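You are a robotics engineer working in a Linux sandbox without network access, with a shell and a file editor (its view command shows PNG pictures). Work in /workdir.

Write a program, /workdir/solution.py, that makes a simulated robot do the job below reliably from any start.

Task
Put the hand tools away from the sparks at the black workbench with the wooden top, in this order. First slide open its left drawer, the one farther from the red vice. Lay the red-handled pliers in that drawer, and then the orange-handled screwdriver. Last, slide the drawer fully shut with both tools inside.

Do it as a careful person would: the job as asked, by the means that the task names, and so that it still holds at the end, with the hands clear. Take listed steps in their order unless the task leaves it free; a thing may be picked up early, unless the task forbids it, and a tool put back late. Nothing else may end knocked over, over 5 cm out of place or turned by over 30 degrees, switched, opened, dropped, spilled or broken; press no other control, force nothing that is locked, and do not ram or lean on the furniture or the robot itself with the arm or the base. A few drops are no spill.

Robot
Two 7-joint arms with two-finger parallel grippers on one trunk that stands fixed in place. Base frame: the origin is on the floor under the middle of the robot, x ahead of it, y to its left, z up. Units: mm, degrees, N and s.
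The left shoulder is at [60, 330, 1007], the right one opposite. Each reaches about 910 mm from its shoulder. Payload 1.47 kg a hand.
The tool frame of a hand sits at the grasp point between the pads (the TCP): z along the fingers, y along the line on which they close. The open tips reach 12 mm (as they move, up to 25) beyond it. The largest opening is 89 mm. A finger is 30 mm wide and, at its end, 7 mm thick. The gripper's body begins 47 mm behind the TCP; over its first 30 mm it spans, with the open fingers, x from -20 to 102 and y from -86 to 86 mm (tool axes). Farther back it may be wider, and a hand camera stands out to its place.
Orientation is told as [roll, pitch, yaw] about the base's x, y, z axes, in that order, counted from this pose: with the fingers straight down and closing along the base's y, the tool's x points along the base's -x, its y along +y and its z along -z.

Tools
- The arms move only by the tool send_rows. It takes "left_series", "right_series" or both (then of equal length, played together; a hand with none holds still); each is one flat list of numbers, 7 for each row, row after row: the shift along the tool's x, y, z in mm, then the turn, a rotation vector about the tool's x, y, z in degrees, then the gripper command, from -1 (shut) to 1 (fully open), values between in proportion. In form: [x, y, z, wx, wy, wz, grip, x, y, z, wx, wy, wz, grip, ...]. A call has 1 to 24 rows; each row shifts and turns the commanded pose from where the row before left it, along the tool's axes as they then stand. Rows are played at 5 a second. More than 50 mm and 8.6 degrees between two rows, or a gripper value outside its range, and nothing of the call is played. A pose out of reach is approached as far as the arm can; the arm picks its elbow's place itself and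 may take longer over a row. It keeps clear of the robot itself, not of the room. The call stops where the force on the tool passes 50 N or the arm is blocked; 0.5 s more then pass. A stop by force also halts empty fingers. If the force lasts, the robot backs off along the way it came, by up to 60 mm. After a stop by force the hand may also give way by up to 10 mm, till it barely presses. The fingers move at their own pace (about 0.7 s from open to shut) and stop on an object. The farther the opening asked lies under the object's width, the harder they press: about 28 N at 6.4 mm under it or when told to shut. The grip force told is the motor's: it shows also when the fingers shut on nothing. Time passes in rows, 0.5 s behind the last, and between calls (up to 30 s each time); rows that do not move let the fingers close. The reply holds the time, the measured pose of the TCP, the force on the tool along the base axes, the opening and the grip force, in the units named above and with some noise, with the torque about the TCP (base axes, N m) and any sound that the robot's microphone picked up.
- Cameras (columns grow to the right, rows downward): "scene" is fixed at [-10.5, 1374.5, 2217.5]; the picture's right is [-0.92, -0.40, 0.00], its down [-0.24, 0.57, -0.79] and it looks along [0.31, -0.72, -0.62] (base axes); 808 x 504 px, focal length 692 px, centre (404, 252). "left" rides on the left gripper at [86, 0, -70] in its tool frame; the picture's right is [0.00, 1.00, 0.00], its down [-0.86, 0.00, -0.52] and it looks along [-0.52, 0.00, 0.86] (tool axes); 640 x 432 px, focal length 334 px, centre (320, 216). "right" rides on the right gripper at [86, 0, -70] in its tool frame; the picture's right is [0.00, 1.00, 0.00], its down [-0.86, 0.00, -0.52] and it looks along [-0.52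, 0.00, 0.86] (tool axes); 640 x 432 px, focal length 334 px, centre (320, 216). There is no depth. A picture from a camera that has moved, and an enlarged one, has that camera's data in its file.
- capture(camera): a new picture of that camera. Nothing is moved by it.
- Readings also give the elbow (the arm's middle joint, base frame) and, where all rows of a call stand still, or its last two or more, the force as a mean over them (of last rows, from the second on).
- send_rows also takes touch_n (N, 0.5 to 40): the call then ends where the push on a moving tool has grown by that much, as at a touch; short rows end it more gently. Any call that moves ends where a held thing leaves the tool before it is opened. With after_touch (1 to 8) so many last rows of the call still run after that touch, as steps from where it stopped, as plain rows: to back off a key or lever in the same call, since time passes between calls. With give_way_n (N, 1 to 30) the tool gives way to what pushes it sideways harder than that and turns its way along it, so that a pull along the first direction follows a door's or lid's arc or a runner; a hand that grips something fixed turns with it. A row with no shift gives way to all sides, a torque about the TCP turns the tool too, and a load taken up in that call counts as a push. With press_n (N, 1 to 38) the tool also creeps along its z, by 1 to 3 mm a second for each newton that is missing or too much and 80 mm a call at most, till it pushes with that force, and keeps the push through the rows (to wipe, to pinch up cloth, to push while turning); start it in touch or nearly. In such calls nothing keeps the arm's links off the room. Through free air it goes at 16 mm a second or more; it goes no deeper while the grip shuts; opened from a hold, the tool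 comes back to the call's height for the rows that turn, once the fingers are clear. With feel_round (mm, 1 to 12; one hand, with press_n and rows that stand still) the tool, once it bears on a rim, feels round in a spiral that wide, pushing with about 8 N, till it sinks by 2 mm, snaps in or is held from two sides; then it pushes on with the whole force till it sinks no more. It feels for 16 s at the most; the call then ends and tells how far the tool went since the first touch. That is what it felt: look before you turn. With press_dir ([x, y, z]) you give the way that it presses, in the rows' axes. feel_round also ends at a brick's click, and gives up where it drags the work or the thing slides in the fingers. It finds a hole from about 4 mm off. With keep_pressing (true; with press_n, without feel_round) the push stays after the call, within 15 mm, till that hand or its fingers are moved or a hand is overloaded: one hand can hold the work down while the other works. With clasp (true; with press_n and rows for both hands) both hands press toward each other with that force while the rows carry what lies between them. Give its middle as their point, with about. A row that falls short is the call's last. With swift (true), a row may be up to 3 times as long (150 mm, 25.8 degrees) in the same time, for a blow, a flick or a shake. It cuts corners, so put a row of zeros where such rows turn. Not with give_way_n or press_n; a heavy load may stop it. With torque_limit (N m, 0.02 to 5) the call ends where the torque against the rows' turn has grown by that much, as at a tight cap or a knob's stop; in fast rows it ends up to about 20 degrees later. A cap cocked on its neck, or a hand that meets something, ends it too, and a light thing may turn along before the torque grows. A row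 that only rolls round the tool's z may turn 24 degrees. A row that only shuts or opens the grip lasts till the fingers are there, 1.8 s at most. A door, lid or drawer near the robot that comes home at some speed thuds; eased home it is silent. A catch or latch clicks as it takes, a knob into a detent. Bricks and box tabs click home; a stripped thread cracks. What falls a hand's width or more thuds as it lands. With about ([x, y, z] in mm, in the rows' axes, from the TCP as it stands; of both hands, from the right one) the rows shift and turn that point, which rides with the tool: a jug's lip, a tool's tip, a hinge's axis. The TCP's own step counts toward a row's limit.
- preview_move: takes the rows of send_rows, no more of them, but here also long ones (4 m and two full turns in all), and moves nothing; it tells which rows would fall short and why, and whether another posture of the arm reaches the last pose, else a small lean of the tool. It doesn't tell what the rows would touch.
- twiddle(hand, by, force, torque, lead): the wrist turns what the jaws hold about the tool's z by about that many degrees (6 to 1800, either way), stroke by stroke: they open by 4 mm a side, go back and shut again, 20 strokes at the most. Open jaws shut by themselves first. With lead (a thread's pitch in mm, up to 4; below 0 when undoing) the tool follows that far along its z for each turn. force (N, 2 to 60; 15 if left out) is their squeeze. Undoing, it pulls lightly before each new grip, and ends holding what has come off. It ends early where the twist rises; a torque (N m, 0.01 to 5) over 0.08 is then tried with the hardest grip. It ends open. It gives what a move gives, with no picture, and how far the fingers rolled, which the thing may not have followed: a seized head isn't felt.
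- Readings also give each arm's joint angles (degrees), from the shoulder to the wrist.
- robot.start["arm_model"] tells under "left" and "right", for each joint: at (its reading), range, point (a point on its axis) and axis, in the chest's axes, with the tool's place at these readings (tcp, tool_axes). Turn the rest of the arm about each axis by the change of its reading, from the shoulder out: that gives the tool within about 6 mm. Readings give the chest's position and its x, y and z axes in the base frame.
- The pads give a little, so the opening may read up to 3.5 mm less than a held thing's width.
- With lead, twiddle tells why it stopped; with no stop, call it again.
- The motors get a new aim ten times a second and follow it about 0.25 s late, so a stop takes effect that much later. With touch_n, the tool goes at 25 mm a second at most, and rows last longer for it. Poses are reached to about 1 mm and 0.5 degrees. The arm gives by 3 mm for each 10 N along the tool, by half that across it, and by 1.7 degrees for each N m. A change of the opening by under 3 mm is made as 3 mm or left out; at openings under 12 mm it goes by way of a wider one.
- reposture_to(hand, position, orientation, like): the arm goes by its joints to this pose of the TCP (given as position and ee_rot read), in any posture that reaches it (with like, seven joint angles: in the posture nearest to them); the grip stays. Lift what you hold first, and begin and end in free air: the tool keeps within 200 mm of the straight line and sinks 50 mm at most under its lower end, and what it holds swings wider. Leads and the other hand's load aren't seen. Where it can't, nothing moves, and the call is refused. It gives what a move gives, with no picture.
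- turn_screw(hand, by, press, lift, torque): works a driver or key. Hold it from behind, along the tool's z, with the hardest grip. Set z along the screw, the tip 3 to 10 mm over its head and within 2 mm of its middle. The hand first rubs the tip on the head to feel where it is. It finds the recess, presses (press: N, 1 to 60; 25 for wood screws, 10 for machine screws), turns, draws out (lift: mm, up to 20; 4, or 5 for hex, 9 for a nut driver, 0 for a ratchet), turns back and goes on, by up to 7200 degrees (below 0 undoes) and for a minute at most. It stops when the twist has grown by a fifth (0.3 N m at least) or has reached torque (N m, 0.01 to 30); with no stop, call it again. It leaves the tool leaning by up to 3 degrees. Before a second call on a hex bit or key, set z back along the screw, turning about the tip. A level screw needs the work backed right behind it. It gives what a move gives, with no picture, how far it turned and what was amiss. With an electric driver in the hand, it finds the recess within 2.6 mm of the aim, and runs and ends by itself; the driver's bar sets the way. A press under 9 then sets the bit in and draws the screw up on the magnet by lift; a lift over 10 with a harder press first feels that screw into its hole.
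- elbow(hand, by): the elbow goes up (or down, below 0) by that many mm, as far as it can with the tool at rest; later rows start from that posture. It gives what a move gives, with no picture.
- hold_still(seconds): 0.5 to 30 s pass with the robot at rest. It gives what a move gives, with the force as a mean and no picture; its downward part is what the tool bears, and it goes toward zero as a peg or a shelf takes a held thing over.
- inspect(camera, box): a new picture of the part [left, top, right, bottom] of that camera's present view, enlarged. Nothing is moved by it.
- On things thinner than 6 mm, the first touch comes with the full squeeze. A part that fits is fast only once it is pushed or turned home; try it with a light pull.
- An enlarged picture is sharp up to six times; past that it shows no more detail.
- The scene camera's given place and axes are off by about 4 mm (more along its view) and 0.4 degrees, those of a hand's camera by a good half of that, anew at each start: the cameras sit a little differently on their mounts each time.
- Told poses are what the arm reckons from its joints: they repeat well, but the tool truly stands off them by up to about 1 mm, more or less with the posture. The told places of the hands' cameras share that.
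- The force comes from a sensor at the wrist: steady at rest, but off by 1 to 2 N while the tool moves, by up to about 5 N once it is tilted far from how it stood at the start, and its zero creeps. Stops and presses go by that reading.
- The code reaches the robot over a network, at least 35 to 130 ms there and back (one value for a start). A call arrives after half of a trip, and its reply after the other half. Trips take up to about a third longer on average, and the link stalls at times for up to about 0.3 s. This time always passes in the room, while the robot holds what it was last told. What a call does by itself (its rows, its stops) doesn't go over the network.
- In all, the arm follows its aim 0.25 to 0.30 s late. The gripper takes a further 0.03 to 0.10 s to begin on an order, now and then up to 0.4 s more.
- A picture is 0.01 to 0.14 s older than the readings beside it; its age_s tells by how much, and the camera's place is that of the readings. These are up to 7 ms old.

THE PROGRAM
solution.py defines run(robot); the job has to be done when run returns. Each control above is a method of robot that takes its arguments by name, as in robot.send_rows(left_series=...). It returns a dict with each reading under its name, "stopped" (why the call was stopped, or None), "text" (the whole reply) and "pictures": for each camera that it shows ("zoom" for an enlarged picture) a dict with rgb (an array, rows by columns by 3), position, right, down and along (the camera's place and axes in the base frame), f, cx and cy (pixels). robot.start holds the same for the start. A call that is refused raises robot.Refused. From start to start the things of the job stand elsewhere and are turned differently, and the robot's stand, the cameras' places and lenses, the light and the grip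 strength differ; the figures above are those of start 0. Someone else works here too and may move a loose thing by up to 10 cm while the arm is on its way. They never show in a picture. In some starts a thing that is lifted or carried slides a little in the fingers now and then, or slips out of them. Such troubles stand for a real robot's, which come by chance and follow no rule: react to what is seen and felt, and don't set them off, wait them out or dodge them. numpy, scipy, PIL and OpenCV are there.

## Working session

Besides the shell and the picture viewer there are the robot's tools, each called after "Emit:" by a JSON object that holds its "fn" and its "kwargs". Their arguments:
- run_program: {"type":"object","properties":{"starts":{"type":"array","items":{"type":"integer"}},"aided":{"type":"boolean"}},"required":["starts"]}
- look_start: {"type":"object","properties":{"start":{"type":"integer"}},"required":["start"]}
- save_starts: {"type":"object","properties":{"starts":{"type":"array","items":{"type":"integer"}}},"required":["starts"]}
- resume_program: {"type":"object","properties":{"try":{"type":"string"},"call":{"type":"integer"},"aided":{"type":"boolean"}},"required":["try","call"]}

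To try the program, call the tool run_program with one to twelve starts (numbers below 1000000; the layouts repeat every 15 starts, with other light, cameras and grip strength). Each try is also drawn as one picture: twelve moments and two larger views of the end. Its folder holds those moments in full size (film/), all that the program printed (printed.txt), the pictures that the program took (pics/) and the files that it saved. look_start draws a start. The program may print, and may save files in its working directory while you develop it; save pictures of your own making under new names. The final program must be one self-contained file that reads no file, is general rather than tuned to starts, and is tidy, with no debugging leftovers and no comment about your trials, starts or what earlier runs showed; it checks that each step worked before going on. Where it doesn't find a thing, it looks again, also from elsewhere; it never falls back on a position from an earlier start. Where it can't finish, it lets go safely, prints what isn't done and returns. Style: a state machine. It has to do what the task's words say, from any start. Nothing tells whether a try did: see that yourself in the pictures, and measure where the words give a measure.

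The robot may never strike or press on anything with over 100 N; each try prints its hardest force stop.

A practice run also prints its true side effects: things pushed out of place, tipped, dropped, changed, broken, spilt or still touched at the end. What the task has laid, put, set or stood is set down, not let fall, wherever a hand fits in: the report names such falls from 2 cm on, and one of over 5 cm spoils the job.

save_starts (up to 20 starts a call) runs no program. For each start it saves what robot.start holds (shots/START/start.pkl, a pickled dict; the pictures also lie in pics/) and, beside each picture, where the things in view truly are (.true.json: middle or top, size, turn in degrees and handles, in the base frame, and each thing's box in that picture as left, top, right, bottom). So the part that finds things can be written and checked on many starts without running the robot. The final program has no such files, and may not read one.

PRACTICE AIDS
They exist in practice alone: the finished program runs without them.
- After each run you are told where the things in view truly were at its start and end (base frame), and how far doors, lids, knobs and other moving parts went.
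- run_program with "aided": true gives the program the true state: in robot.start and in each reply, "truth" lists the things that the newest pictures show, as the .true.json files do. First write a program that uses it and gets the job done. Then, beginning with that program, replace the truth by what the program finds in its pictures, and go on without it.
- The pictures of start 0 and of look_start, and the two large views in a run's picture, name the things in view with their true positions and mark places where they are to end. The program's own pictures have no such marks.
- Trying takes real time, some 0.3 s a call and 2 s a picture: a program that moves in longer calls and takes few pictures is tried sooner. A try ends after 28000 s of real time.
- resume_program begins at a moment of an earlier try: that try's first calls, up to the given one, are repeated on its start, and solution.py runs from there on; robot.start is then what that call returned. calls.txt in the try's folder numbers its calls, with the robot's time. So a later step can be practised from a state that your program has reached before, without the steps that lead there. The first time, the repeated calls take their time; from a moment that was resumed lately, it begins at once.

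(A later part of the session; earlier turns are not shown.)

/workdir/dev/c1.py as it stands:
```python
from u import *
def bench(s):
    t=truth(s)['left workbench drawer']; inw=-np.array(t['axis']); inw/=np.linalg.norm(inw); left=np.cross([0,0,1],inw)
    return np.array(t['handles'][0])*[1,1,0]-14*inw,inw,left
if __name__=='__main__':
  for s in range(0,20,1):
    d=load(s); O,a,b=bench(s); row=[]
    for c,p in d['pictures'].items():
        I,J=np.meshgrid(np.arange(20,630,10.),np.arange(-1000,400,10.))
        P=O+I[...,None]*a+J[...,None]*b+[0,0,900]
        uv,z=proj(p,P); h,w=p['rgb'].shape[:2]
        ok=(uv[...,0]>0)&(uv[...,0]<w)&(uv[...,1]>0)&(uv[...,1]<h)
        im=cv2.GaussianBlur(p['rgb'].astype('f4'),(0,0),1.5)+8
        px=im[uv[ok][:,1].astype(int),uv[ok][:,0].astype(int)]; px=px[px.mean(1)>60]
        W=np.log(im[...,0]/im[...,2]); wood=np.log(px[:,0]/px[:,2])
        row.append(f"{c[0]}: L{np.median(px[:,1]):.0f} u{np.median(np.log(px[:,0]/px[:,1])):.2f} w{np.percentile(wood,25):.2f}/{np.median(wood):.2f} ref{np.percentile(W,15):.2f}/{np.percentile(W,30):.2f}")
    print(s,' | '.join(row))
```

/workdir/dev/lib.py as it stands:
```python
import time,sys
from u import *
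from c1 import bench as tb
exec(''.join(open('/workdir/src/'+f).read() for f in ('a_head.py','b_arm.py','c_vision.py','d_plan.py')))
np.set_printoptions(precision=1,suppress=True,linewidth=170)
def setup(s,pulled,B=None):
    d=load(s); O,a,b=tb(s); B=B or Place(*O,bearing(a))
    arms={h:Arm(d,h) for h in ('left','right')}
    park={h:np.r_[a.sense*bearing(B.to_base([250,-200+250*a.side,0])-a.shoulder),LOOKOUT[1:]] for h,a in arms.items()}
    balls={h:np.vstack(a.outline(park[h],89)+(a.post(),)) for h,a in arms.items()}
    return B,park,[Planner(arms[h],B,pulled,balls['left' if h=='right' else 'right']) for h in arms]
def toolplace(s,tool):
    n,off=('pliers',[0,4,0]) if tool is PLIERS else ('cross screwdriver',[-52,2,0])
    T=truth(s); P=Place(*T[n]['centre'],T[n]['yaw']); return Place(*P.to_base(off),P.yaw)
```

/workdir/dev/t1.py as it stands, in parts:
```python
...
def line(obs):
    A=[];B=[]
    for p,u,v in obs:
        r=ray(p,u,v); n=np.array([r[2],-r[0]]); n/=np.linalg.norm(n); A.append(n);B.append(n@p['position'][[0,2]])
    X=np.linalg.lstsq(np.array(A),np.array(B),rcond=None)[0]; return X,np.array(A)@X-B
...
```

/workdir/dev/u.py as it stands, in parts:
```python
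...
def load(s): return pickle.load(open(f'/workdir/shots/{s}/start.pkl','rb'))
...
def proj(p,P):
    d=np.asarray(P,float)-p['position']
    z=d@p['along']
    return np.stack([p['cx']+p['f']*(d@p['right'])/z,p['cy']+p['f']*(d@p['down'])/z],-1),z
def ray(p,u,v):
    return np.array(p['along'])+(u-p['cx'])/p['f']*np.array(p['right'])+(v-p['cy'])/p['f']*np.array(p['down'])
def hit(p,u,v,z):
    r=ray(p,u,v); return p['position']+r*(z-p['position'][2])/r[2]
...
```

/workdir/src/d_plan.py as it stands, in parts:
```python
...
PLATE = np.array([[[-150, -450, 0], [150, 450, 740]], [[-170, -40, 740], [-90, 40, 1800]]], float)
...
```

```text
truly, at the start (base frame, mm): left workbench drawer middle [845.0, 79.0, 778.0], slid to 0.0 (shut 0.0, open 415.0); pliers middle [714.0, -400.0, 908.0], turned 33.0 degrees; cross screwdriver middle [732.0, -88.0, 915.0], turned 80.0 degrees
truly, at the end (base frame, mm): left workbench drawer middle [845.0, 79.0, 778.0], slid to 0.0 (shut 0.0, open 415.0)
truly, parts that move: left workbench drawer slides from 0 (shut) to 415 (open) mm: 0 at the start, 0 to 300.5 on the way, 0 at the end; right workbench drawer slides from 0 (shut) to 415 (open) mm: 0 at the start, 0 to 0 on the way, 0 at the end; vice jaw slides from 0 (shut) to 80 (open) mm: 0 at the start, 0 to 0 on the way, 0 at the end; vice screw bar turns from 0 (shut) to 200 (open) degrees: 0 at the start, 0 to 0 on the way, 0 at the end
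  10  77   1  73 -45]  
== check_drawer t=140.5 pulled=300.0 arm=right
   post r p=[ 412.4   80.  1071.8] q=[ 54  -3   5 112 -36  56  76] dq=6.2
   rows r n=1  p=[ 412.5   80.  1071.7] err=[-0.3  0.1 -0.4] F=[ 0.1  0.  -0.1] w=88.6 q=[ 54  -3   5 112 -36  56  75]  
   find_handle [-285.    -6.   799.5]
   find_tool pliers z747 1.15 [529.3 -41.8 754.   88. ] g=-4.0
   find_tool screwdriver z747 1.08 [524.3 163.2 762.5  91. ] g=2.0
== shut_drawer t=145.1 pulled=300.0 arm=right
   post r p=[ 442.2 -369.5 1458.4] q=[ -5 -35   0  95   0  60   0] dq=0.4
   post l p=[314.7  79.6 979.1] q=[ 60 -37   6 160 -59  50  13] dq=1.9
   rows l n=1  p=[314.7  79.7 979.8] err=[-0.5  0.1 -0.2] F=[ 0.2 -0.2 -0.3] w=36.0 q=[ 60 -38   6 160 -58  50  12]  
   rows l n=9  p=[306.   79.1 806.7] err=[ 0.2 -0.4 -0.1] F=[ 0.5 -0.3  0.1] w=36.0 q=[ 58  26  28 155 -97  94  88]  
   rows l n=10 {'touch_n': 6} p=[355.9  80.3 799.8] err=[ 0.6  0.3 -0.1] F=[ 0.  -0.2  0.1] w=36.0 q=[  53   27   21  154 -107   91   87]  
   rows l n=1  p=[356.1  80.2 800.5] err=[0.8 0.2 0.6] F=[0.2 0.2 2.7] w=11.2 q=[  53   27   21  154 -107   91   86]  
   rows l n=1  p=[356.1  80.2 800.5] err=[0. 0. 0.] F=[ 0.2 -0.4  0.1] w=11.2 q=[  53   27   21  154 -107   91   86]  
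   rows l n=24 {'touch_n': 22} p=[473.2  80.4 800.7] err=[-2.1 -1.   0.2] F=[-4.  -1.1  1.4] w=11.2 q=[  43   28   10  145 -127   82   82]  
   rows l n=24 {'touch_n': 22} p=[590.8  80.4 800.5] err=[-3.7 -2.3  0. ] F=[-3.8 -1.9  0.3] w=11.2 q=[  37   35    2  129 -139   70   78]  
   rows l n=14 {'touch_n': 22} p=[656.2  80.3 800.6] err=[-7.9 -3.1  0.1] F=[-10.5  -0.5   2.9] w=11.2 q=[  33   40    0  117 -143   64   77]  ['heard: click']
   rows l n=1  p=[656.2  80.2 800.7] err=[-7.9 -3.2  0.2] F=[-0.1 -0.1  0.3] w=35.6 q=[  33   40    0  117 -143   64   76]  
   rows l n=5  p=[613.8  83.1 808.7] err=[-0.8  0.2  1.2] F=[ 0.  -0.1  0.2] w=35.6 q=[  35   35    1  126 -140   68   78]  
   rows l n=10  p=[543.8  81.8 981.2] err=[-1.5 -0.2  1.2] F=[ 0.  -0.3 -0.4] w=35.6 q=[ 30  -4   0 133 -78  23   8]  
== check_shut t=182.4 pulled=0.0 arm=left
   post l p=[426.2  80.7 963.4] q=[  27  -19   24  155 -102   44  138] dq=0.2
   rows l n=1  p=[426.3  80.9 963.7] err=[ 0.1 -0.2 -0.2] F=[-0.1 -0.3 -0.1] w=88.6 q=[  27  -19   24  155 -102   44  138]  
   find_front_edge [648.7  83.    0.    0.7]
   find_handle [ 18.9  -4.1 799.5]
   post l p=[ 438.3  264.2 1458.2] q=[ 10 -35   0  94   0  61   0] dq=0.6
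Both tools are in the left drawer, and it is shut.

start 10: the program ran to its end; ended at 252 s after 137 calls; force stops 0; side effects: none; picture: runs/007_start10/film.png
truly, at the start (base frame, mm): left workbench drawer middle [795.0, 129.0, 778.0], slid to 0.0 (shut 0.0, open 415.0); pliers middle [669.0, -309.0, 908.0], turned 125.0 degrees; cross screwdriver middle [765.0, 112.0, 915.0], turned -12.0 degrees
truly, at the end (base frame, mm): left workbench drawer middle [795.0, 129.0, 778.0], slid to 0.0 (shut 0.0, open 415.0)
truly, parts that move: left workbench drawer slides from 0 (shut) to 415 (open) mm: 0 at the start, 0 to 299.2 on the way, 0 at the end; right workbench drawer slides from 0 (shut) to 415 (open) mm: 0 at the start, 0 to 0 on the way, 0 at the end
[ 479.4  297.4 1024.9] err=[-1.6  0.2 -0.1] F=[-0.1 -0.2 -0.1] w=51.1 q=[  0 -11   4 119   1  72 -86]  
== check_drawer t=202.3 pulled=299.5 arm=left
   post l p=[ 460.6  124.8 1089.9] q=[  22    7    2   87    6  100 -156] dq=2.1
   rows l n=1  p=[ 460.6  124.8 1089.9] err=[ 0.3 -0.1  0. ] F=[ 0.1 -0.3 -0.3] w=88.8 q=[  22    7    2   87    6  100 -156]  
   find_handle [-282.5    4.   799.5]
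   find_tool pliers z747 1.15 [486.1   2.8 754.   88. ] g=-4.0
   find_tool screwdriver z747 1.16 [485.  295.9 762.5 -90. ] g=2.0
== shut_drawer t=205.8 pulled=299.5 arm=left
   post l p=[269.6 109.5 979.7] q=[ 77 -33   5 155 -50  76  18] dq=2.9
   rows l n=1  p=[269.5 109.4 979.8] err=[ 0.1 -0.3 -0.2] F=[-0.1 -0.1 -0.2] w=36.0 q=[ 77 -33   5 155 -50  76  19]  
   rows l n=9  p=[259.6 110.4 805.9] err=[-0.4 -0.1 -0.9] F=[ 0.5  0.  -0.1] w=36.0 q=[ 78  27  17 150 -72  91  86]  
   rows l n=11 {'touch_n': 6} p=[307.3 123.3 799.6] err=[-0.5 -0.2 -0.5] F=[ 0.  -0.4 -0.2] w=36.0 q=[ 74  27  10 152 -81  88  86]  
   rows l n=1  p=[307.1 123.2 799.1] err=[-0.7 -0.3 -1. ] F=[-0.3 -0.6  0. ] w=11.3 q=[ 74  27  10 152 -81  87  86]  
   rows l n=1  p=[307.1 123.2 799.1] err=[0. 0. 0.] F=[-0.4 -0.2 -0.2] w=11.3 q=[ 74  27  10 152 -81  87  86]  
   rows l n=24 {'touch_n': 22} p=[422.9 123.2 799.2] err=[-3.2 -0.2  0.1] F=[-4.   1.2  0.3] w=11.3 q=[  64   28   -1  146 -101   81   82]  
   rows l n=24 {'touch_n': 22} p=[541.8 123.1 799.2] err=[-3.4 -0.4  0.1] F=[-4.9  1.8  2.1] w=11.3 q=[  54   34   -8  133 -115   72   78]  
   rows l n=14 {'touch_n': 22} p=[606.3 123.1 799. ] err=[-8.3 -0.5 -0.1] F=[-13.4   4.7   3.9] w=11.3 q=[  50   39  -12  123 -119   66   75]  ['heard: click']
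   rows l n=1  p=[606.4 123.1 799.1] err=[-8.2 -0.5  0. ] F=[0.  0.  0.2] w=35.5 q=[  50   39  -12  123 -119   66   75]  
   rows l n=5  p=[564.3 108.4 806.3] err=[-2.5 -2.2  0.5] F=[ 0.1 -0.3  0.1] w=35.5 q=[  54   35  -10  129 -115   70   75]  
   rows l n=10  p=[495.2 107.5 980.4] err=[-3.4 -2.5  0.4] F=[ 0.   0.1 -0.2] w=35.5 q=[ 50  -9  -8 137 -71  48   8]  
== check_shut t=243.3 pulled=0.0 arm=left
   post l p=[ 447.3  125.6 1031.6] q=[  33  -20   -1  132  -14   52 -141] dq=0.4
   rows l n=1  p=[ 447.4  125.6 1031.5] err=[0.2 0.3 0.2] F=[0.4 0.2 0. ] w=88.8 q=[  33  -20   -1  132  -14   52 -141]  
   find_front_edge [601.8 125.    0.   -0.3]
   find_handle [ 15.    4.  799.5]
   post l p=[ 441.3  278.9 1457.7] q=[  6 -35   1  95   1  60  -1] dq=1.6
Both tools are in the left drawer, and it is shut.

start 11: the program ran to its end; ended at 56 s after 31 calls; force stops 0; side effects: none; picture: runs/007_start11/film.png
truly, at the start (base frame, mm): left workbench drawer middle [645.0, 129.0, 778.0], slid to 0.0 (shut 0.0, open 415.0); pliers middle [812.0, -403.0, 908.0], turned 117.0 degrees; cross screwdriver middle [753.0, -121.0, 915.0], turned 64.0 degrees
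truly, at the end (base frame, mm): left workbench drawer middle [364.0, 129.0, 778.0], slid to 280.9 (shut 0.0, open 415.0); pliers middle [812.0, -403.0, 908.0], turned 117.0 degrees; left workbench drawer inside top [465.0, 129.0, 747.0], turned -90.0 degrees; cross screwdriver middle [753.0, -121.0, 915.0], turned 64.0 degrees
truly, parts that move: left workbench drawer slides from 0 (shut) to 415 (open) mm: 0 at the start, 0 to 280.9 on the way, 280.9 at the end
 the robot's body; short by 4.0 mm and 0.0 degrees)"]
   rows l n=1  p=[179.1 130.3 800.6] err=[1.6 0.4 1.7] F=[2.9 1.1 4.8] w=34.7 q=[ 87  30  24 148 -57  95 -90]  
   rows l n=5  p=[178.5 130.5 801.5] err=[48.7 14.2 -3.9] F=[1.  0.4 0.6] w=35.5 q=[ 86  30  24 148 -57  95 -90] stopped in row 2 (left hand): the arm was blocked (hand on the robot's body); the commande ["left hand out of reach, approached as far as the arm can: row 1 (row 1: the arm would meet the robot's body; short by 3.0 mm and 0.0 degrees)"]
open_drawer: stopped in row 2 (left hand): the arm was blocked (hand on the robot's body); the commanded pose is now the measured one
== recover t=56.2 pulled=280.5 arm=left
== check_drawer t=56.2 pulled=280.5 arm=left
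check_drawer: the drawer's handle is not where it was left
== recover t=56.2 pulled=280.5 arm=left
== check_drawer t=56.2 pulled=280.5 arm=left
check_drawer: the drawer's handle is not where it was left
== recover t=56.2 pulled=280.5 arm=left
== check_drawer t=56.2 pulled=280.5 arm=left
check_drawer: the drawer's handle is not where it was left
== recover t=56.2 pulled=280.5 arm=left
== check_drawer t=56.2 pulled=280.5 arm=left
check_drawer: the drawer's handle is not where it was left
== recover t=56.2 pulled=280.5 arm=left
== check_drawer t=56.2 pulled=280.5 arm=left
check_drawer: the drawer's handle is not where it was left
== recover t=56.2 pulled=280.5 arm=left
== check_drawer t=56.2 pulled=280.5 arm=left
check_drawer: the drawer's handle is not where it was left
== recover t=56.2 pulled=280.5 arm=left
== check_drawer t=56.2 pulled=280.5 arm=left
check_drawer: the drawer's handle is not where it was left
== recover t=56.2 pulled=280.5 arm=left
== check_drawer t=56.2 pulled=280.5 arm=left
check_drawer: the drawer's handle is not where it was left
== recover t=56.2 pulled=280.5 arm=left
== check_drawer t=56.2 pulled=280.5 arm=left
check_drawer: the drawer's handle is not where it was left
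== recover t=56.2 pulled=280.5 arm=left
== check_drawer t=56.2 pulled=280.5 arm=left
check_drawer: the drawer's handle is not where it was left
== recover t=56.2 pulled=280.5 arm=left
== check_drawer t=56.2 pulled=280.5 arm=left
check_drawer: the drawer's handle is not where it was left
== recover t=56.2 pulled=280.5 arm=left
== check_drawer t=56.2 pulled=280.5 arm=left
check_drawer: the drawer's handle is not where it was left
Not done: opening the drawer, laying the pliers in the drawer, laying the screwdriver in the drawer, shutting the drawer.

start 12: the program ran to its end; ended at 216 s after 125 calls; force stops 0; side effects: none; picture: runs/007_start12/film.png
truly, at the start (base frame, mm): left workbench drawer middle [845.0, 179.0, 778.0], slid to 0.0 (shut 0.0, open 415.0); pliers middle [708.0, 56.0, 908.0], turned -68.0 degrees; cross screwdriver middle [769.0, 325.0, 915.0], turned 88.0 degrees
truly, at the end (base frame, mm): left workbench drawer middle [845.0, 179.0, 778.0], slid to -0.0 (shut 0.0, open 415.0); pliers middle [815.0, 72.0, 755.0], turned -88.0 degrees; cross screwdriver middle [830.0, 306.0, 762.0], turned 88.0 degrees
truly, parts that move: left workbench drawer slides from 0 (shut) to 415 (open) mm: 0 at the start, 0 to 299.2 on the way, -0 at the end
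0  -8   0 118  -2  62 101]  
== check_drawer t=166.5 pulled=298.9 arm=left
   post l p=[ 414.5  176.1 1073.2] q=[ 29 -42   2 148 -23  45  43] dq=1.1
   rows l n=1  p=[ 414.7  176.3 1073.1] err=[-0.3 -0.4 -0.6] F=[-0.4 -0.7  0.1] w=88.9 q=[ 29 -42   2 147 -23  45  43]  
   find_handle [-281.9    4.   799.5]
   find_tool pliers z747 1.12 [525.   73.2 754.  -86. ] g=-4.0
   find_tool screwdriver z747 1.14 [529.3 259.1 762.5  88. ] g=2.0
== shut_drawer t=169.6 pulled=298.9 arm=left
   post l p=[ 443.5  306.4 1457.6] q=[  4 -35   0  95   0  60   0] dq=0.4
   post r p=[318.9 160.  980.7] q=[ 65   1   7 126 -72  41  28] dq=7.4
   rows r n=1  p=[317.9 160.3 979.7] err=[-0.4 -0.4 -0.2] F=[ 3.5 -0.3 -0.2] w=36.0 q=[ 65   2   7 126 -72  41  29]  
   rows r n=9  p=[309.  161.7 807.2] err=[-0.3 -0.   0.4] F=[ 4.4 -1.  -0.8] w=36.0 q=[  83   37    3  123 -107   78   73]  
   rows r n=10 {'touch_n': 6} p=[356.8 175.1 800. ] err=[-0.2  0.3 -0.1] F=[ 4.4 -0.9 -0.2] w=36.0 q=[  79   40    0  118 -112   74   72]  
   rows r n=1  p=[357.  175.  799.5] err=[-0.   0.2 -0.6] F=[ 4.3 -0.8 -0.7] w=11.2 q=[  79   40    0  118 -112   74   72]  
   rows r n=1  p=[357.  175.  799.5] err=[0. 0. 0.] F=[ 4.  -1.2 -0.6] w=11.2 q=[  79   40    0  118 -112   74   72]  
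   rows r n=24 {'touch_n': 22} p=[471.9 174.8 799.1] err=[-3.9 -0.6 -0.4] F=[-0.1 -2.5 -0.8] w=11.2 q=[  70   45   -5  110 -123   64   73]  
   rows r n=24 {'touch_n': 22} p=[590.7 175.  799.4] err=[-3.9 -0.9 -0.1] F=[-0.2 -1.8 -0.6] w=11.2 q=[  60   53   -9   93 -130   53   72]  
   rows r n=14 {'touch_n': 22} p=[656.1 175.  799.1] err=[-7.8 -1.1 -0.4] F=[-5.9 -3.5  0.4] w=11.2 q=[  54   60  -10   80 -133   46   70]  ['heard: click']
   rows r n=1  p=[656.1 175.  799.2] err=[-7.8 -1.1 -0.3] F=[ 4.6 -1.  -0.5] w=35.7 q=[  54   60  -10   80 -133   46   70]  
   rows r n=5  p=[614.3 160.7 807. ] err=[-1.8 -2.3  0.8] F=[ 4.5 -1.1 -0.5] w=35.7 q=[  58   53  -10   93 -133   51   73]  
   rows r n=10  p=[544.8 159.2 981.2] err=[-3.  -2.6  1.2] F=[ 3.2 -0.2 -0.4] w=35.7 q=[ 48  21  -1 103 -71  23  10]  
== check_shut t=207.1 pulled=0.0 arm=right
   post r p=[428.5 176.  962.8] q=[ 73  23  -2 109 -86  62 127] dq=2.8
   rows r n=1  p=[428.9 175.8 962.9] err=[-0.  -0.1  0.2] F=[ 4.1 -1.  -1.1] w=88.9 q=[ 73  22  -2 109 -86  62 127]  
   find_front_edge [644.9 177.    0.    0.1]
   find_handle [ 17.    6.  799.5]
   post r p=[ 444.8 -326.5 1457.7] q=[  1 -35   0  95   0  60   0] dq=0.2
Both tools are in the left drawer, and it is shut.

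start 13: the program ran to its end; ended at 196 s after 100 calls; force stops 0; side effects: none; picture: runs/007_start13/film.png
truly, at the start (base frame, mm): left workbench drawer middle [795.0, 129.0, 778.0], slid to 0.0 (shut 0.0, open 415.0); pliers middle [677.0, -222.0, 908.0], turned 123.0 degrees; cross screwdriver middle [682.0, -28.0, 915.0], turned 149.0 degrees
truly, at the end (base frame, mm): left workbench drawer middle [795.0, 129.0, 778.0], slid to -0.0 (shut 0.0, open 415.0); pliers middle [783.0, 7.0, 755.0], turned 90.0 degrees; cross screwdriver middle [780.0, 255.0, 762.0], turned 90.0 degrees
truly, parts that move: left workbench drawer slides from 0 (shut) to 415 (open) mm: 0 at the start, 0 to 298.6 on the way, -0 at the end; right workbench drawer slides from 0 (shut) to 415 (open) mm: 0 at the start, 0 to 0 on the way, 0 at the end
51.3 q=[  2 -10   5 120  18  69 -89]  
== check_drawer t=142.4 pulled=298.9 arm=left
   post l p=[ 459.   131.1 1089.5] q=[  21    6    2   88    6  100 -157] dq=2.4
   rows l n=1  p=[ 459.4  131.  1089.8] err=[ 0.3  0.4 -0.2] F=[-0.5 -0.1  0.5] w=88.7 q=[  21    6    2   88    6  100 -157]  
   find_handle [-283.8   -4.   799.5]
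   find_tool pliers z747 1.15 [474.9   6.3 754.   88. ] g=-4.0
   find_tool screwdriver z747 1.10 [478.1 204.6 762.5  89. ] g=2.0
== shut_drawer t=145.9 pulled=298.9 arm=left
   post l p=[ 441.1  279.2 1457.6] q=[  7 -35   0  95   0  60   0] dq=0.8
   post r p=[267.9 133.3 980.2] q=[ 74   4  11 121 -58  66  26] dq=12.5
   rows r n=1  p=[268.3 133.1 980.3] err=[ 0.3 -0.2  0.3] F=[ 0.7  0.2 -1.9] w=36.0 q=[ 74   4  11 121 -58  66  26]  
   rows r n=9  p=[259.  133.1 807.3] err=[ 0.4 -0.3  0.5] F=[ 0.   0.7 -3.1] w=36.0 q=[ 87  41   9 116 -85  90  67]  
   rows r n=10 {'touch_n': 6} p=[307.9 133.  800.2] err=[-0.2  0.2  0.3] F=[ 0.4  0.9 -2.7] w=36.0 q=[ 83  42   6 116 -90  86  68]  
   rows r n=1  p=[307.8 132.8 799.9] err=[-0.3  0.   0. ] F=[ 0.3  0.6 -2.6] w=11.3 q=[ 83  42   6 116 -90  86  68]  
   rows r n=1  p=[307.8 132.8 799.9] err=[0. 0. 0.] F=[ 0.2  0.5 -2.5] w=11.3 q=[ 83  42   6 116 -90  86  68]  
   rows r n=24 {'touch_n': 22} p=[422.5 132.8 799.9] err=[-4.1  1.6  0. ] F=[-3.3  0.8 -2.7] w=11.3 q=[  74   44    0  112 -101   76   66]  
   rows r n=24 {'touch_n': 22} p=[542.  132.8 800.3] err=[-3.4  3.1  0.4] F=[-3.4  2.8 -2.3] w=11.3 q=[  65   50   -6  100 -110   66   64]  
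   rows r n=14 {'touch_n': 22} p=[606.6 132.4 800.1] err=[-8.1  3.6  0.2] F=[-10.6   0.7  -1.9] w=11.3 q=[  60   55   -9   91 -112   59   61]  ['heard: click']
   rows r n=1  p=[606.7 132.5 800.3] err=[-8.   3.7  0.4] F=[ 0.4  0.6 -2.6] w=35.7 q=[  60   55   -9   91 -112   59   61]  
   rows r n=5  p=[564.9 129.1 807.8] err=[-0.2 -0.3  0.9] F=[ 0.8  0.8 -2.4] w=35.7 q=[  64   50   -8   98 -110   63   62]  
   rows r n=10  p=[496.  130.1 980.7] err=[-0.8 -0.2  0.7] F=[ 0.4  0.3 -2.1] w=35.7 q=[ 54  17   4 106 -66  46  11]  
== check_shut t=186.5 pulled=0.0 arm=right
   post r p=[378.5 131.3 963.6] q=[ 71  14   6 121 -85  68 131] dq=4.8
   rows r n=1  p=[378.7 131.3 963.5] err=[-0.5  0.2 -0.3] F=[ 0.5  1.1 -2.6] w=88.4 q=[ 71  14   6 121 -85  68 131]  
   find_front_edge [599.  129.    0.   -0.3]
   find_handle [ 17.    0.  799.5]
   post r p=[ 444.7 -351.4 1457.3] q=[ -3 -35   0  95   0  60   0] dq=0.3
Both tools are in the left drawer, and it is shut.
```

```bash
cd /workdir && for s in 4 7; do grep -v "^==\ \(recover\|check_drawer\)\|^check_drawer" runs/007_start$s/printed.txt | cut -c1-330 | tail -n +9; done; ls runs/007_start4/film
```

```text
   find_front_edge [450.2 125.    0.    0.2]
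   find_handle [ 19.    6.  799.5]
== open_drawer t=15.0 pulled=0.0 arm=left bench=[452.2 131.    0.    0.2]
   post l p=[354.3 115.8 979.9] q=[  67  -28   -4  153  -61   65 -167] dq=1.8
   rows l n=1  p=[354.3 116.  979.9] err=[-0.4  0.3 -0.1] F=[ 0.  -0.4 -0.4] w=35.6 q=[  67  -28   -4  153  -61   65 -167]  
   rows l n=10  p=[415.3 116.9 806.7] err=[-0.   0.1 -0.1] F=[-0.1 -0.2 -0.3] w=35.6 q=[  64   27    1  147 -100   82  -99]  
   rows l n=11 {'touch_n': 6} p=[462.6 129.9 800.3] err=[-0.5 -0.   0.2] F=[-0.2 -0.3 -0.1] w=35.6 q=[  59   29   -3  144 -108   79  -98]  
   rows l n=1  p=[462.4 130.1 798.4] err=[-0.7  0.2 -1.7] F=[ 1.2 -1.9 -7.8] w=11.2 q=[  59   29   -3  144 -108   79  -98]  
   rows l n=1  p=[462.5 130.1 798.4] err=[0.1 0.  0. ] F=[-1.1 -0.6 -2.3] w=10.8 q=[  59   29   -3  144 -108   79  -98]  
   rows l n=24 {'touch_n': 22} p=[344.1 129.8 798.3] err=[ 1.7  0.2 -0.1] F=[ 4.6 -0.3 -4.7] w=11.2 q=[ 70  27   7 152 -88  86 -94]  
   rows l n=2 {'touch_n': 22} p=[334.6 129.9 798.3] err=[ 2.2  0.3 -0.1] F=[ 4.9  0.4 -4.1] w=11.2 q=[ 71  27   8 152 -86  86 -94]  
   rows l n=1  p=[334.6 129.9 798.3] err=[0. 0. 0.] F=[ 2.  -1.2 -2.5] w=11.2 q=[ 71  27   8 152 -86  86 -94]  
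   rows l n=1 {'touch_n': 22} p=[333.2 129.8 798.2] err=[ 0.8 -0.1 -0.1] F=[ 4.6 -1.6 -2. ] w=11.2 q=[ 71  27   8 152 -86  86 -94]  
   rows l n=1  p=[333.1 129.8 798.2] err=[-0.1  0.   0. ] F=[ 2.7 -1.9 -1.8] w=11.2 q=[ 71  27   8 152 -86  86 -94]  
   rows l n=24 {'touch_n': 22} p=[215.6 129.8 798.3] err=[-0.5  0.5  0.1] F=[ 3.7 -2.9 -2. ] w=11.2 q=[ 82  29  22 150 -64  93 -90]  
   rows l n=11 {'touch_n': 22} p=[170.  128.8 798.6] err=[ 7.6 -0.3  0.4] F=[ 3.9 -5.6 -0.2] w=10.8 q=[ 168   40  -45  151  -29   66 -115]  ["left hand out of reach, approached as far as the arm can: row 10 (row 10: the arm would meet the robot's body; short by 4.0 mm and 0.0 degrees)"]
   rows l n=1  p=[171.7 129.8 800.4] err=[9.3 0.7 2.2] F=[2.5 0.  5.6] w=34.5 q=[ 168   40  -46  152  -29   66 -115]  
   rows l n=5  p=[170.8 130.1 801.1] err=[56.2 14.1 -3.8] F=[0.7 0.  1. ] w=35.2 q=[ 168   39  -46  152  -29   66 -115] stopped in row 2 (left hand): the arm was blocked (hand on the robot's body); the commande ["left hand out of reach, approached as far as the arm can: row 2 (row 2: the arm would meet the robot's body; short by
open_drawer: stopped in row 2 (left hand): the arm was blocked (hand on the robot's body); the commanded pose is now the measured one
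Not done: opening the drawer, laying the pliers in the drawer, laying the screwdriver in the drawer, shutting the drawer.
   find_front_edge [445.7 135.    0.   -0. ]
   find_handle [ 19.   -8.  799.5]
== open_drawer t=15.7 pulled=0.0 arm=right bench=[447.7 127.    0.   -0. ]
   post r p=[ 443.5 -356.3 1458.4] q=[ -4 -35   0  95   0  60   0] dq=0.3
   post l p=[350.3 112.4 979.6] q=[  68  -28   -4  152  -61   66 -166] dq=2.0
   rows l n=1  p=[350.3 112.  980. ] err=[ 0.2 -0.1  0. ] F=[ 0.2  0.3 -0.1] w=35.7 q=[  68  -28   -3  152  -61   66 -166]  
   rows l n=10  p=[411.1 112.6 807.2] err=[ 0.4 -0.3  0.4] F=[ 0.4  0.4 -0.4] w=35.7 q=[ 64  27   1 146 -98  82 -99]  
   rows l n=11 {'touch_n': 6} p=[458.5 125.8 800. ] err=[-0.1 -0.1 -0.1] F=[ 0.   0.2 -0.3] w=35.7 q=[  62   29   -5  144 -106   78  -98]  
   rows l n=1  p=[458.1 125.9 799.2] err=[-0.5  0.  -0.9] F=[ 0.6 -1.1 -3.1] w=11.2 q=[  62   29   -5  144 -106   78  -99]  
   rows l n=1  p=[458.1 125.9 799.2] err=[0. 0. 0.] F=[-0.6 -0.3 -0.9] w=11.2 q=[  62   29   -5  144 -106   78  -99]  
   rows l n=24 {'touch_n': 22} p=[339.6 125.8 799.5] err=[ 1.5 -0.1  0.3] F=[ 4.7 -1.1 -3.7] w=11.2 q=[ 71  26   7 151 -87  86 -94]  
   rows l n=2 {'touch_n': 22} p=[329.4 125.7 799.5] err=[ 1.3 -0.2  0.3] F=[ 4.4 -1.  -3.2] w=11.2 q=[ 72  26   8 152 -85  86 -94]  
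   rows l n=1  p=[329.4 125.7 799.5] err=[0. 0. 0.] F=[ 2.3 -1.3 -2.6] w=11.2 q=[ 72  26   8 152 -85  86 -94]  
   rows l n=1 {'touch_n': 22} p=[329.3 125.7 799.5] err=[ 1.2 -0.   0. ] F=[ 4.6 -1.5 -3. ] w=11.2 q=[ 72  26   8 152 -85  86 -94]  
   rows l n=1  p=[329.3 125.7 799.5] err=[0. 0. 0.] F=[ 2.   0.4 -1.7] w=11.2 q=[ 72  26   8 152 -85  86 -94]  
   rows l n=24 {'touch_n': 22} p=[211.7 125.6 799.5] err=[-0.2 -0.1  0. ] F=[ 4.7 -2.9 -2.3] w=11.2 q=[ 83  29  22 150 -63  93 -90]  
   rows l n=11 {'touch_n': 22} p=[177.8 125.3 799.5] err=[19.7 -0.4  0. ] F=[ 4.4 -4.  -2.3] w=11.2 q=[ 87  30  24 147 -58  95 -90]  ["left hand out of reach, approached as far as the arm can: row 8 (row 8: the arm would meet the robot's body; short by 5.0 mm and 0.0 degrees)"]
   rows l n=1  p=[178.8 125.6 800.7] err=[1.  0.3 1.2] F=[2.4 1.1 3.8] w=34.7 q=[ 87  30  24 148 -58  94 -90]  
   rows l n=5  p=[172.2 125.9 801.1] err=[42.2 13.5 -5.1] F=[ 0.9 -0.7  1.8] w=35.7 q=[ 88  30  24 147 -56  95 -90]  ["left hand out of reach, approached as far as the arm can: row 1 (row 1: the arm would meet the robot's body; short by 4.0 mm and 0.0 degrees)", 'the left forearm leant on something, up to 10 N']
open_drawer: the hand fell short of its aim
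Not done: opening the drawer, laying the pliers in the drawer, laying the screwdriver in the drawer, shutting the drawer.
00_0s.png
01_0s.png
02_5s.png
03_9s.png
04_14s.png
05_20s.png
06_20s.png
07_25s.png
08_33s.png
09_42s.png
10_47s.png
11_48s.pnggrep: warning: stray \ before white space
grep: warning: stray \ before white space
```

View /workdir/runs/007_start4/film.png

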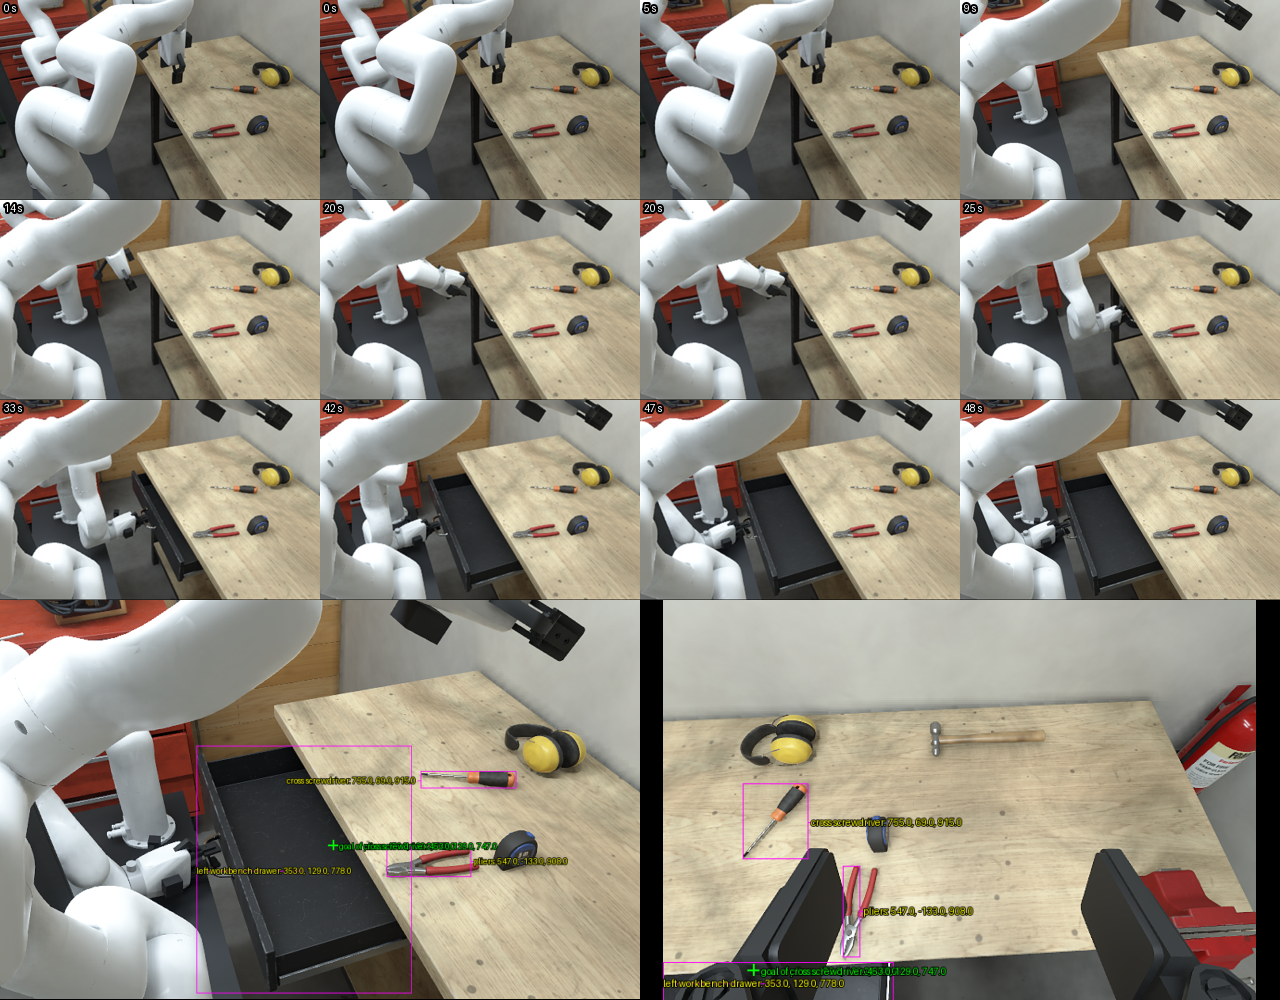

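```bash
cd /workdir/dev && cat > k1.py <<'E'
from lib import *
ims=[]
for s in (0,2,4,7):
    p=load(s)['pictures']['scene']; im=p['rgb'].copy()
    im=cv2.resize(im,None,fx=1,fy=1)
    for lo,hi in PLATE:
        cs=np.array([[x,y,z] for x in (lo[0],hi[0]) for y in (lo[1],hi[1]) for z in (lo[2],hi[2])])
        uv,d=proj(p,cs)
        for i in range(8):
            for j in range(i):
                if (cs[i]!=cs[j]).sum()==1 and d[i]>0 and d[j]>0: cv2.line(im,tuple(uv[i].astype(int)),tuple(uv[j].astype(int)),(0,255,0),1)
    print(s,p['position'])
    ims.append(im)
Image.fromarray(np.vstack([np.hstack(ims[:2]),np.hstack(ims[2:])])).save('/workdir/pics/m.png')
E
python3 k1.py; grep -n "preview" -r /workdir/runs/00[234]*/printed.txt | head -5
```

```text
0 [ -10.5 1374.5 2217.5]
2 [ 864.3  435.9 1729.2]
4 [  99.6 -739.  1638.3]
7 [  78.3  -79.6 2052.9]
```

View /workdir/pics/m.png

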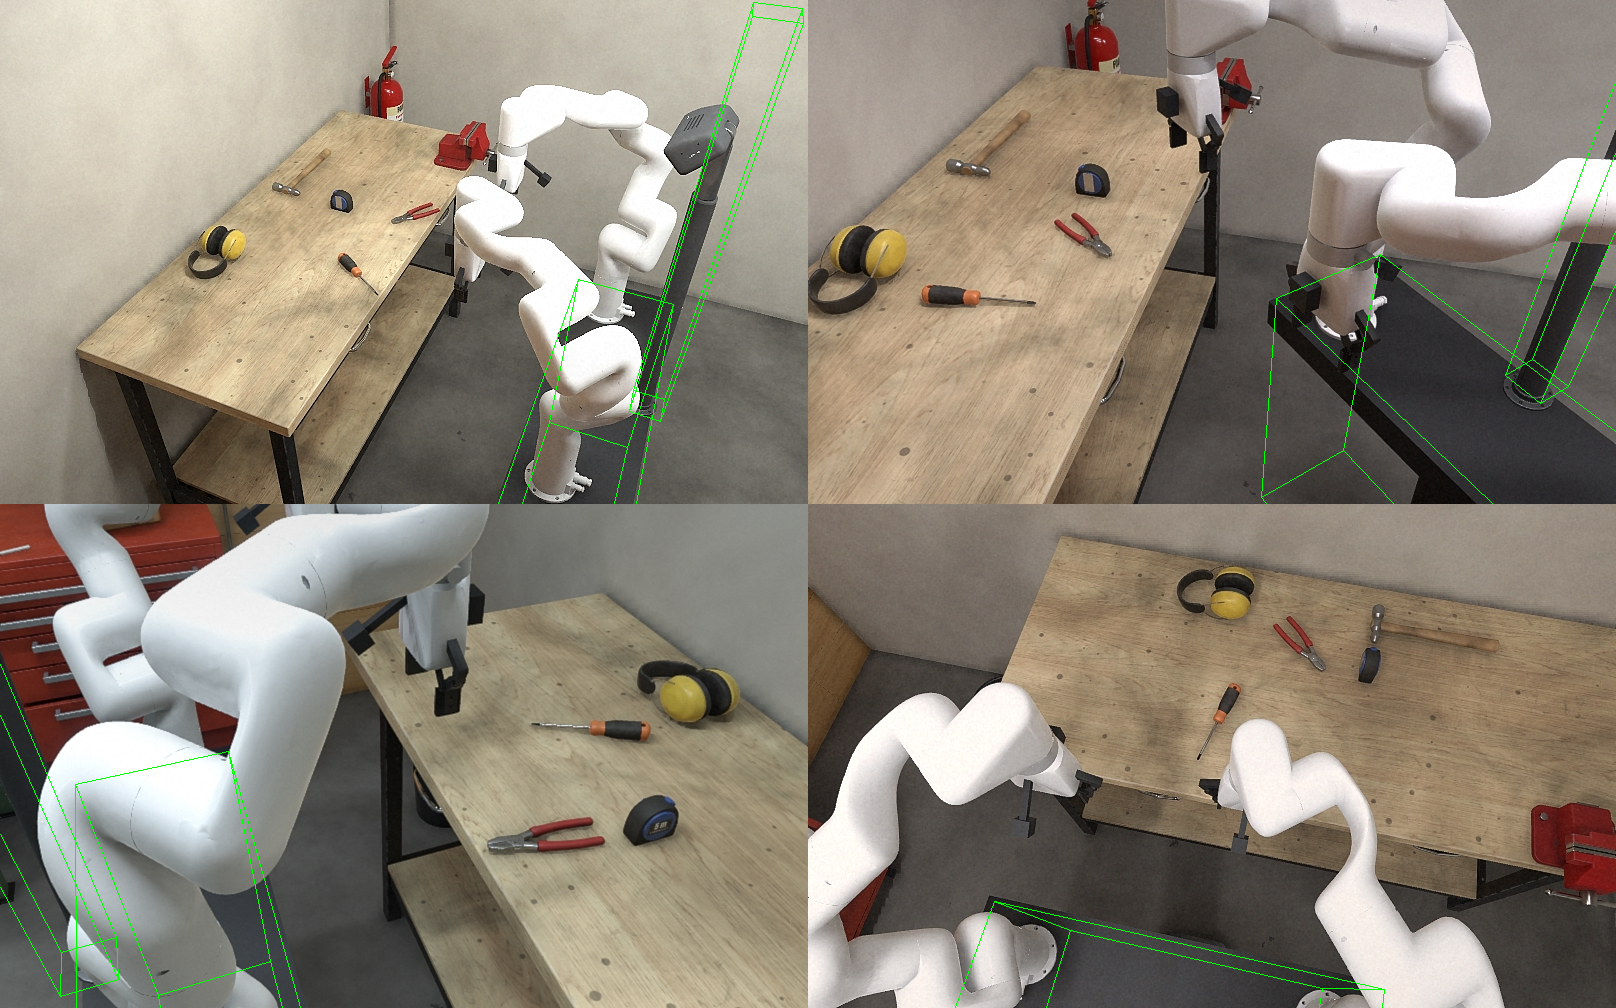

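```bash
cd /workdir/dev && python3 - <<'E'
from lib import *
p0=load(0)['pictures']['scene'];p2=load(2)['pictures']['scene']
print(hit(p0,645,408,740),hit(p2,722,388,740), hit(p2,697,388,740), hit(p2,747,388,740))
# head: intersect rays with the plane y=0
for uv in [(700,140),(668,150),(690,175),(738,115),(715,105),(708,200)]:
    r=ray(p0,*uv); print(uv,p0['position']-r*p0['position'][1]/r[1])
for s in range(15):
    p=load(s)['pictures']['scene']; uv,d=proj(p,np.array([-60,0,1500.])); print(s,uv,d>0, load(s)['chest position'])
E
```

```text
[-126.7    9.8  740. ] [-104.2    4.8  740. ] [-64.4 -19.9 740. ] [-144.    29.5  740. ]
(700, 140) [ -67.4    0.  1534.1]
(668, 150) [ -13.1    0.  1498.9]
(690, 175) [ -68.1    0.  1451.8]
(738, 115) [-120.7    0.  1600.3]
(715, 105) [ -75.4    0.  1612.6]
(708, 200) [-116.6    0.  1402. ]
0 [691.8 154. ] True [-0.1, 0.1, 1007.0]
1 [-259.5  -79.4] True [-0.0, -0.1, 1006.9]
2 [872.6 -33. ] True [0.1, -0.1, 1007.0]
3 [850.5 -41.8] True [-0.0, -0.1, 1007.0]
4 [-79.2 -94.4] True [0.1, -0.1, 1007.0]
5 [-317.9   18.7] True [-0.1, 0.2, 1006.8]
6 [750.2  64.5] True [0.2, 0.0, 1007.0]
7 [276.7 634.8] True [0.0, -0.0, 1007.1]
8 [719.5 -68.8] True [-0.1, -0.1, 1007.0]
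9 [989.9 187. ] True [-0.2, -0.1, 1007.0]
10 [28.6 18.1] True [-0.1, -0.1, 1007.0]
11 [151.2 202.1] True [-0.0, -0.1, 1007.1]
12 [-224.7 -102.7] True [-0.0, -0.1, 1006.9]
13 [756.6  69.1] True [0.1, -0.1, 1007.1]
14 [941.4 223.2] True [-0.0, 0.1, 1007.1]
```

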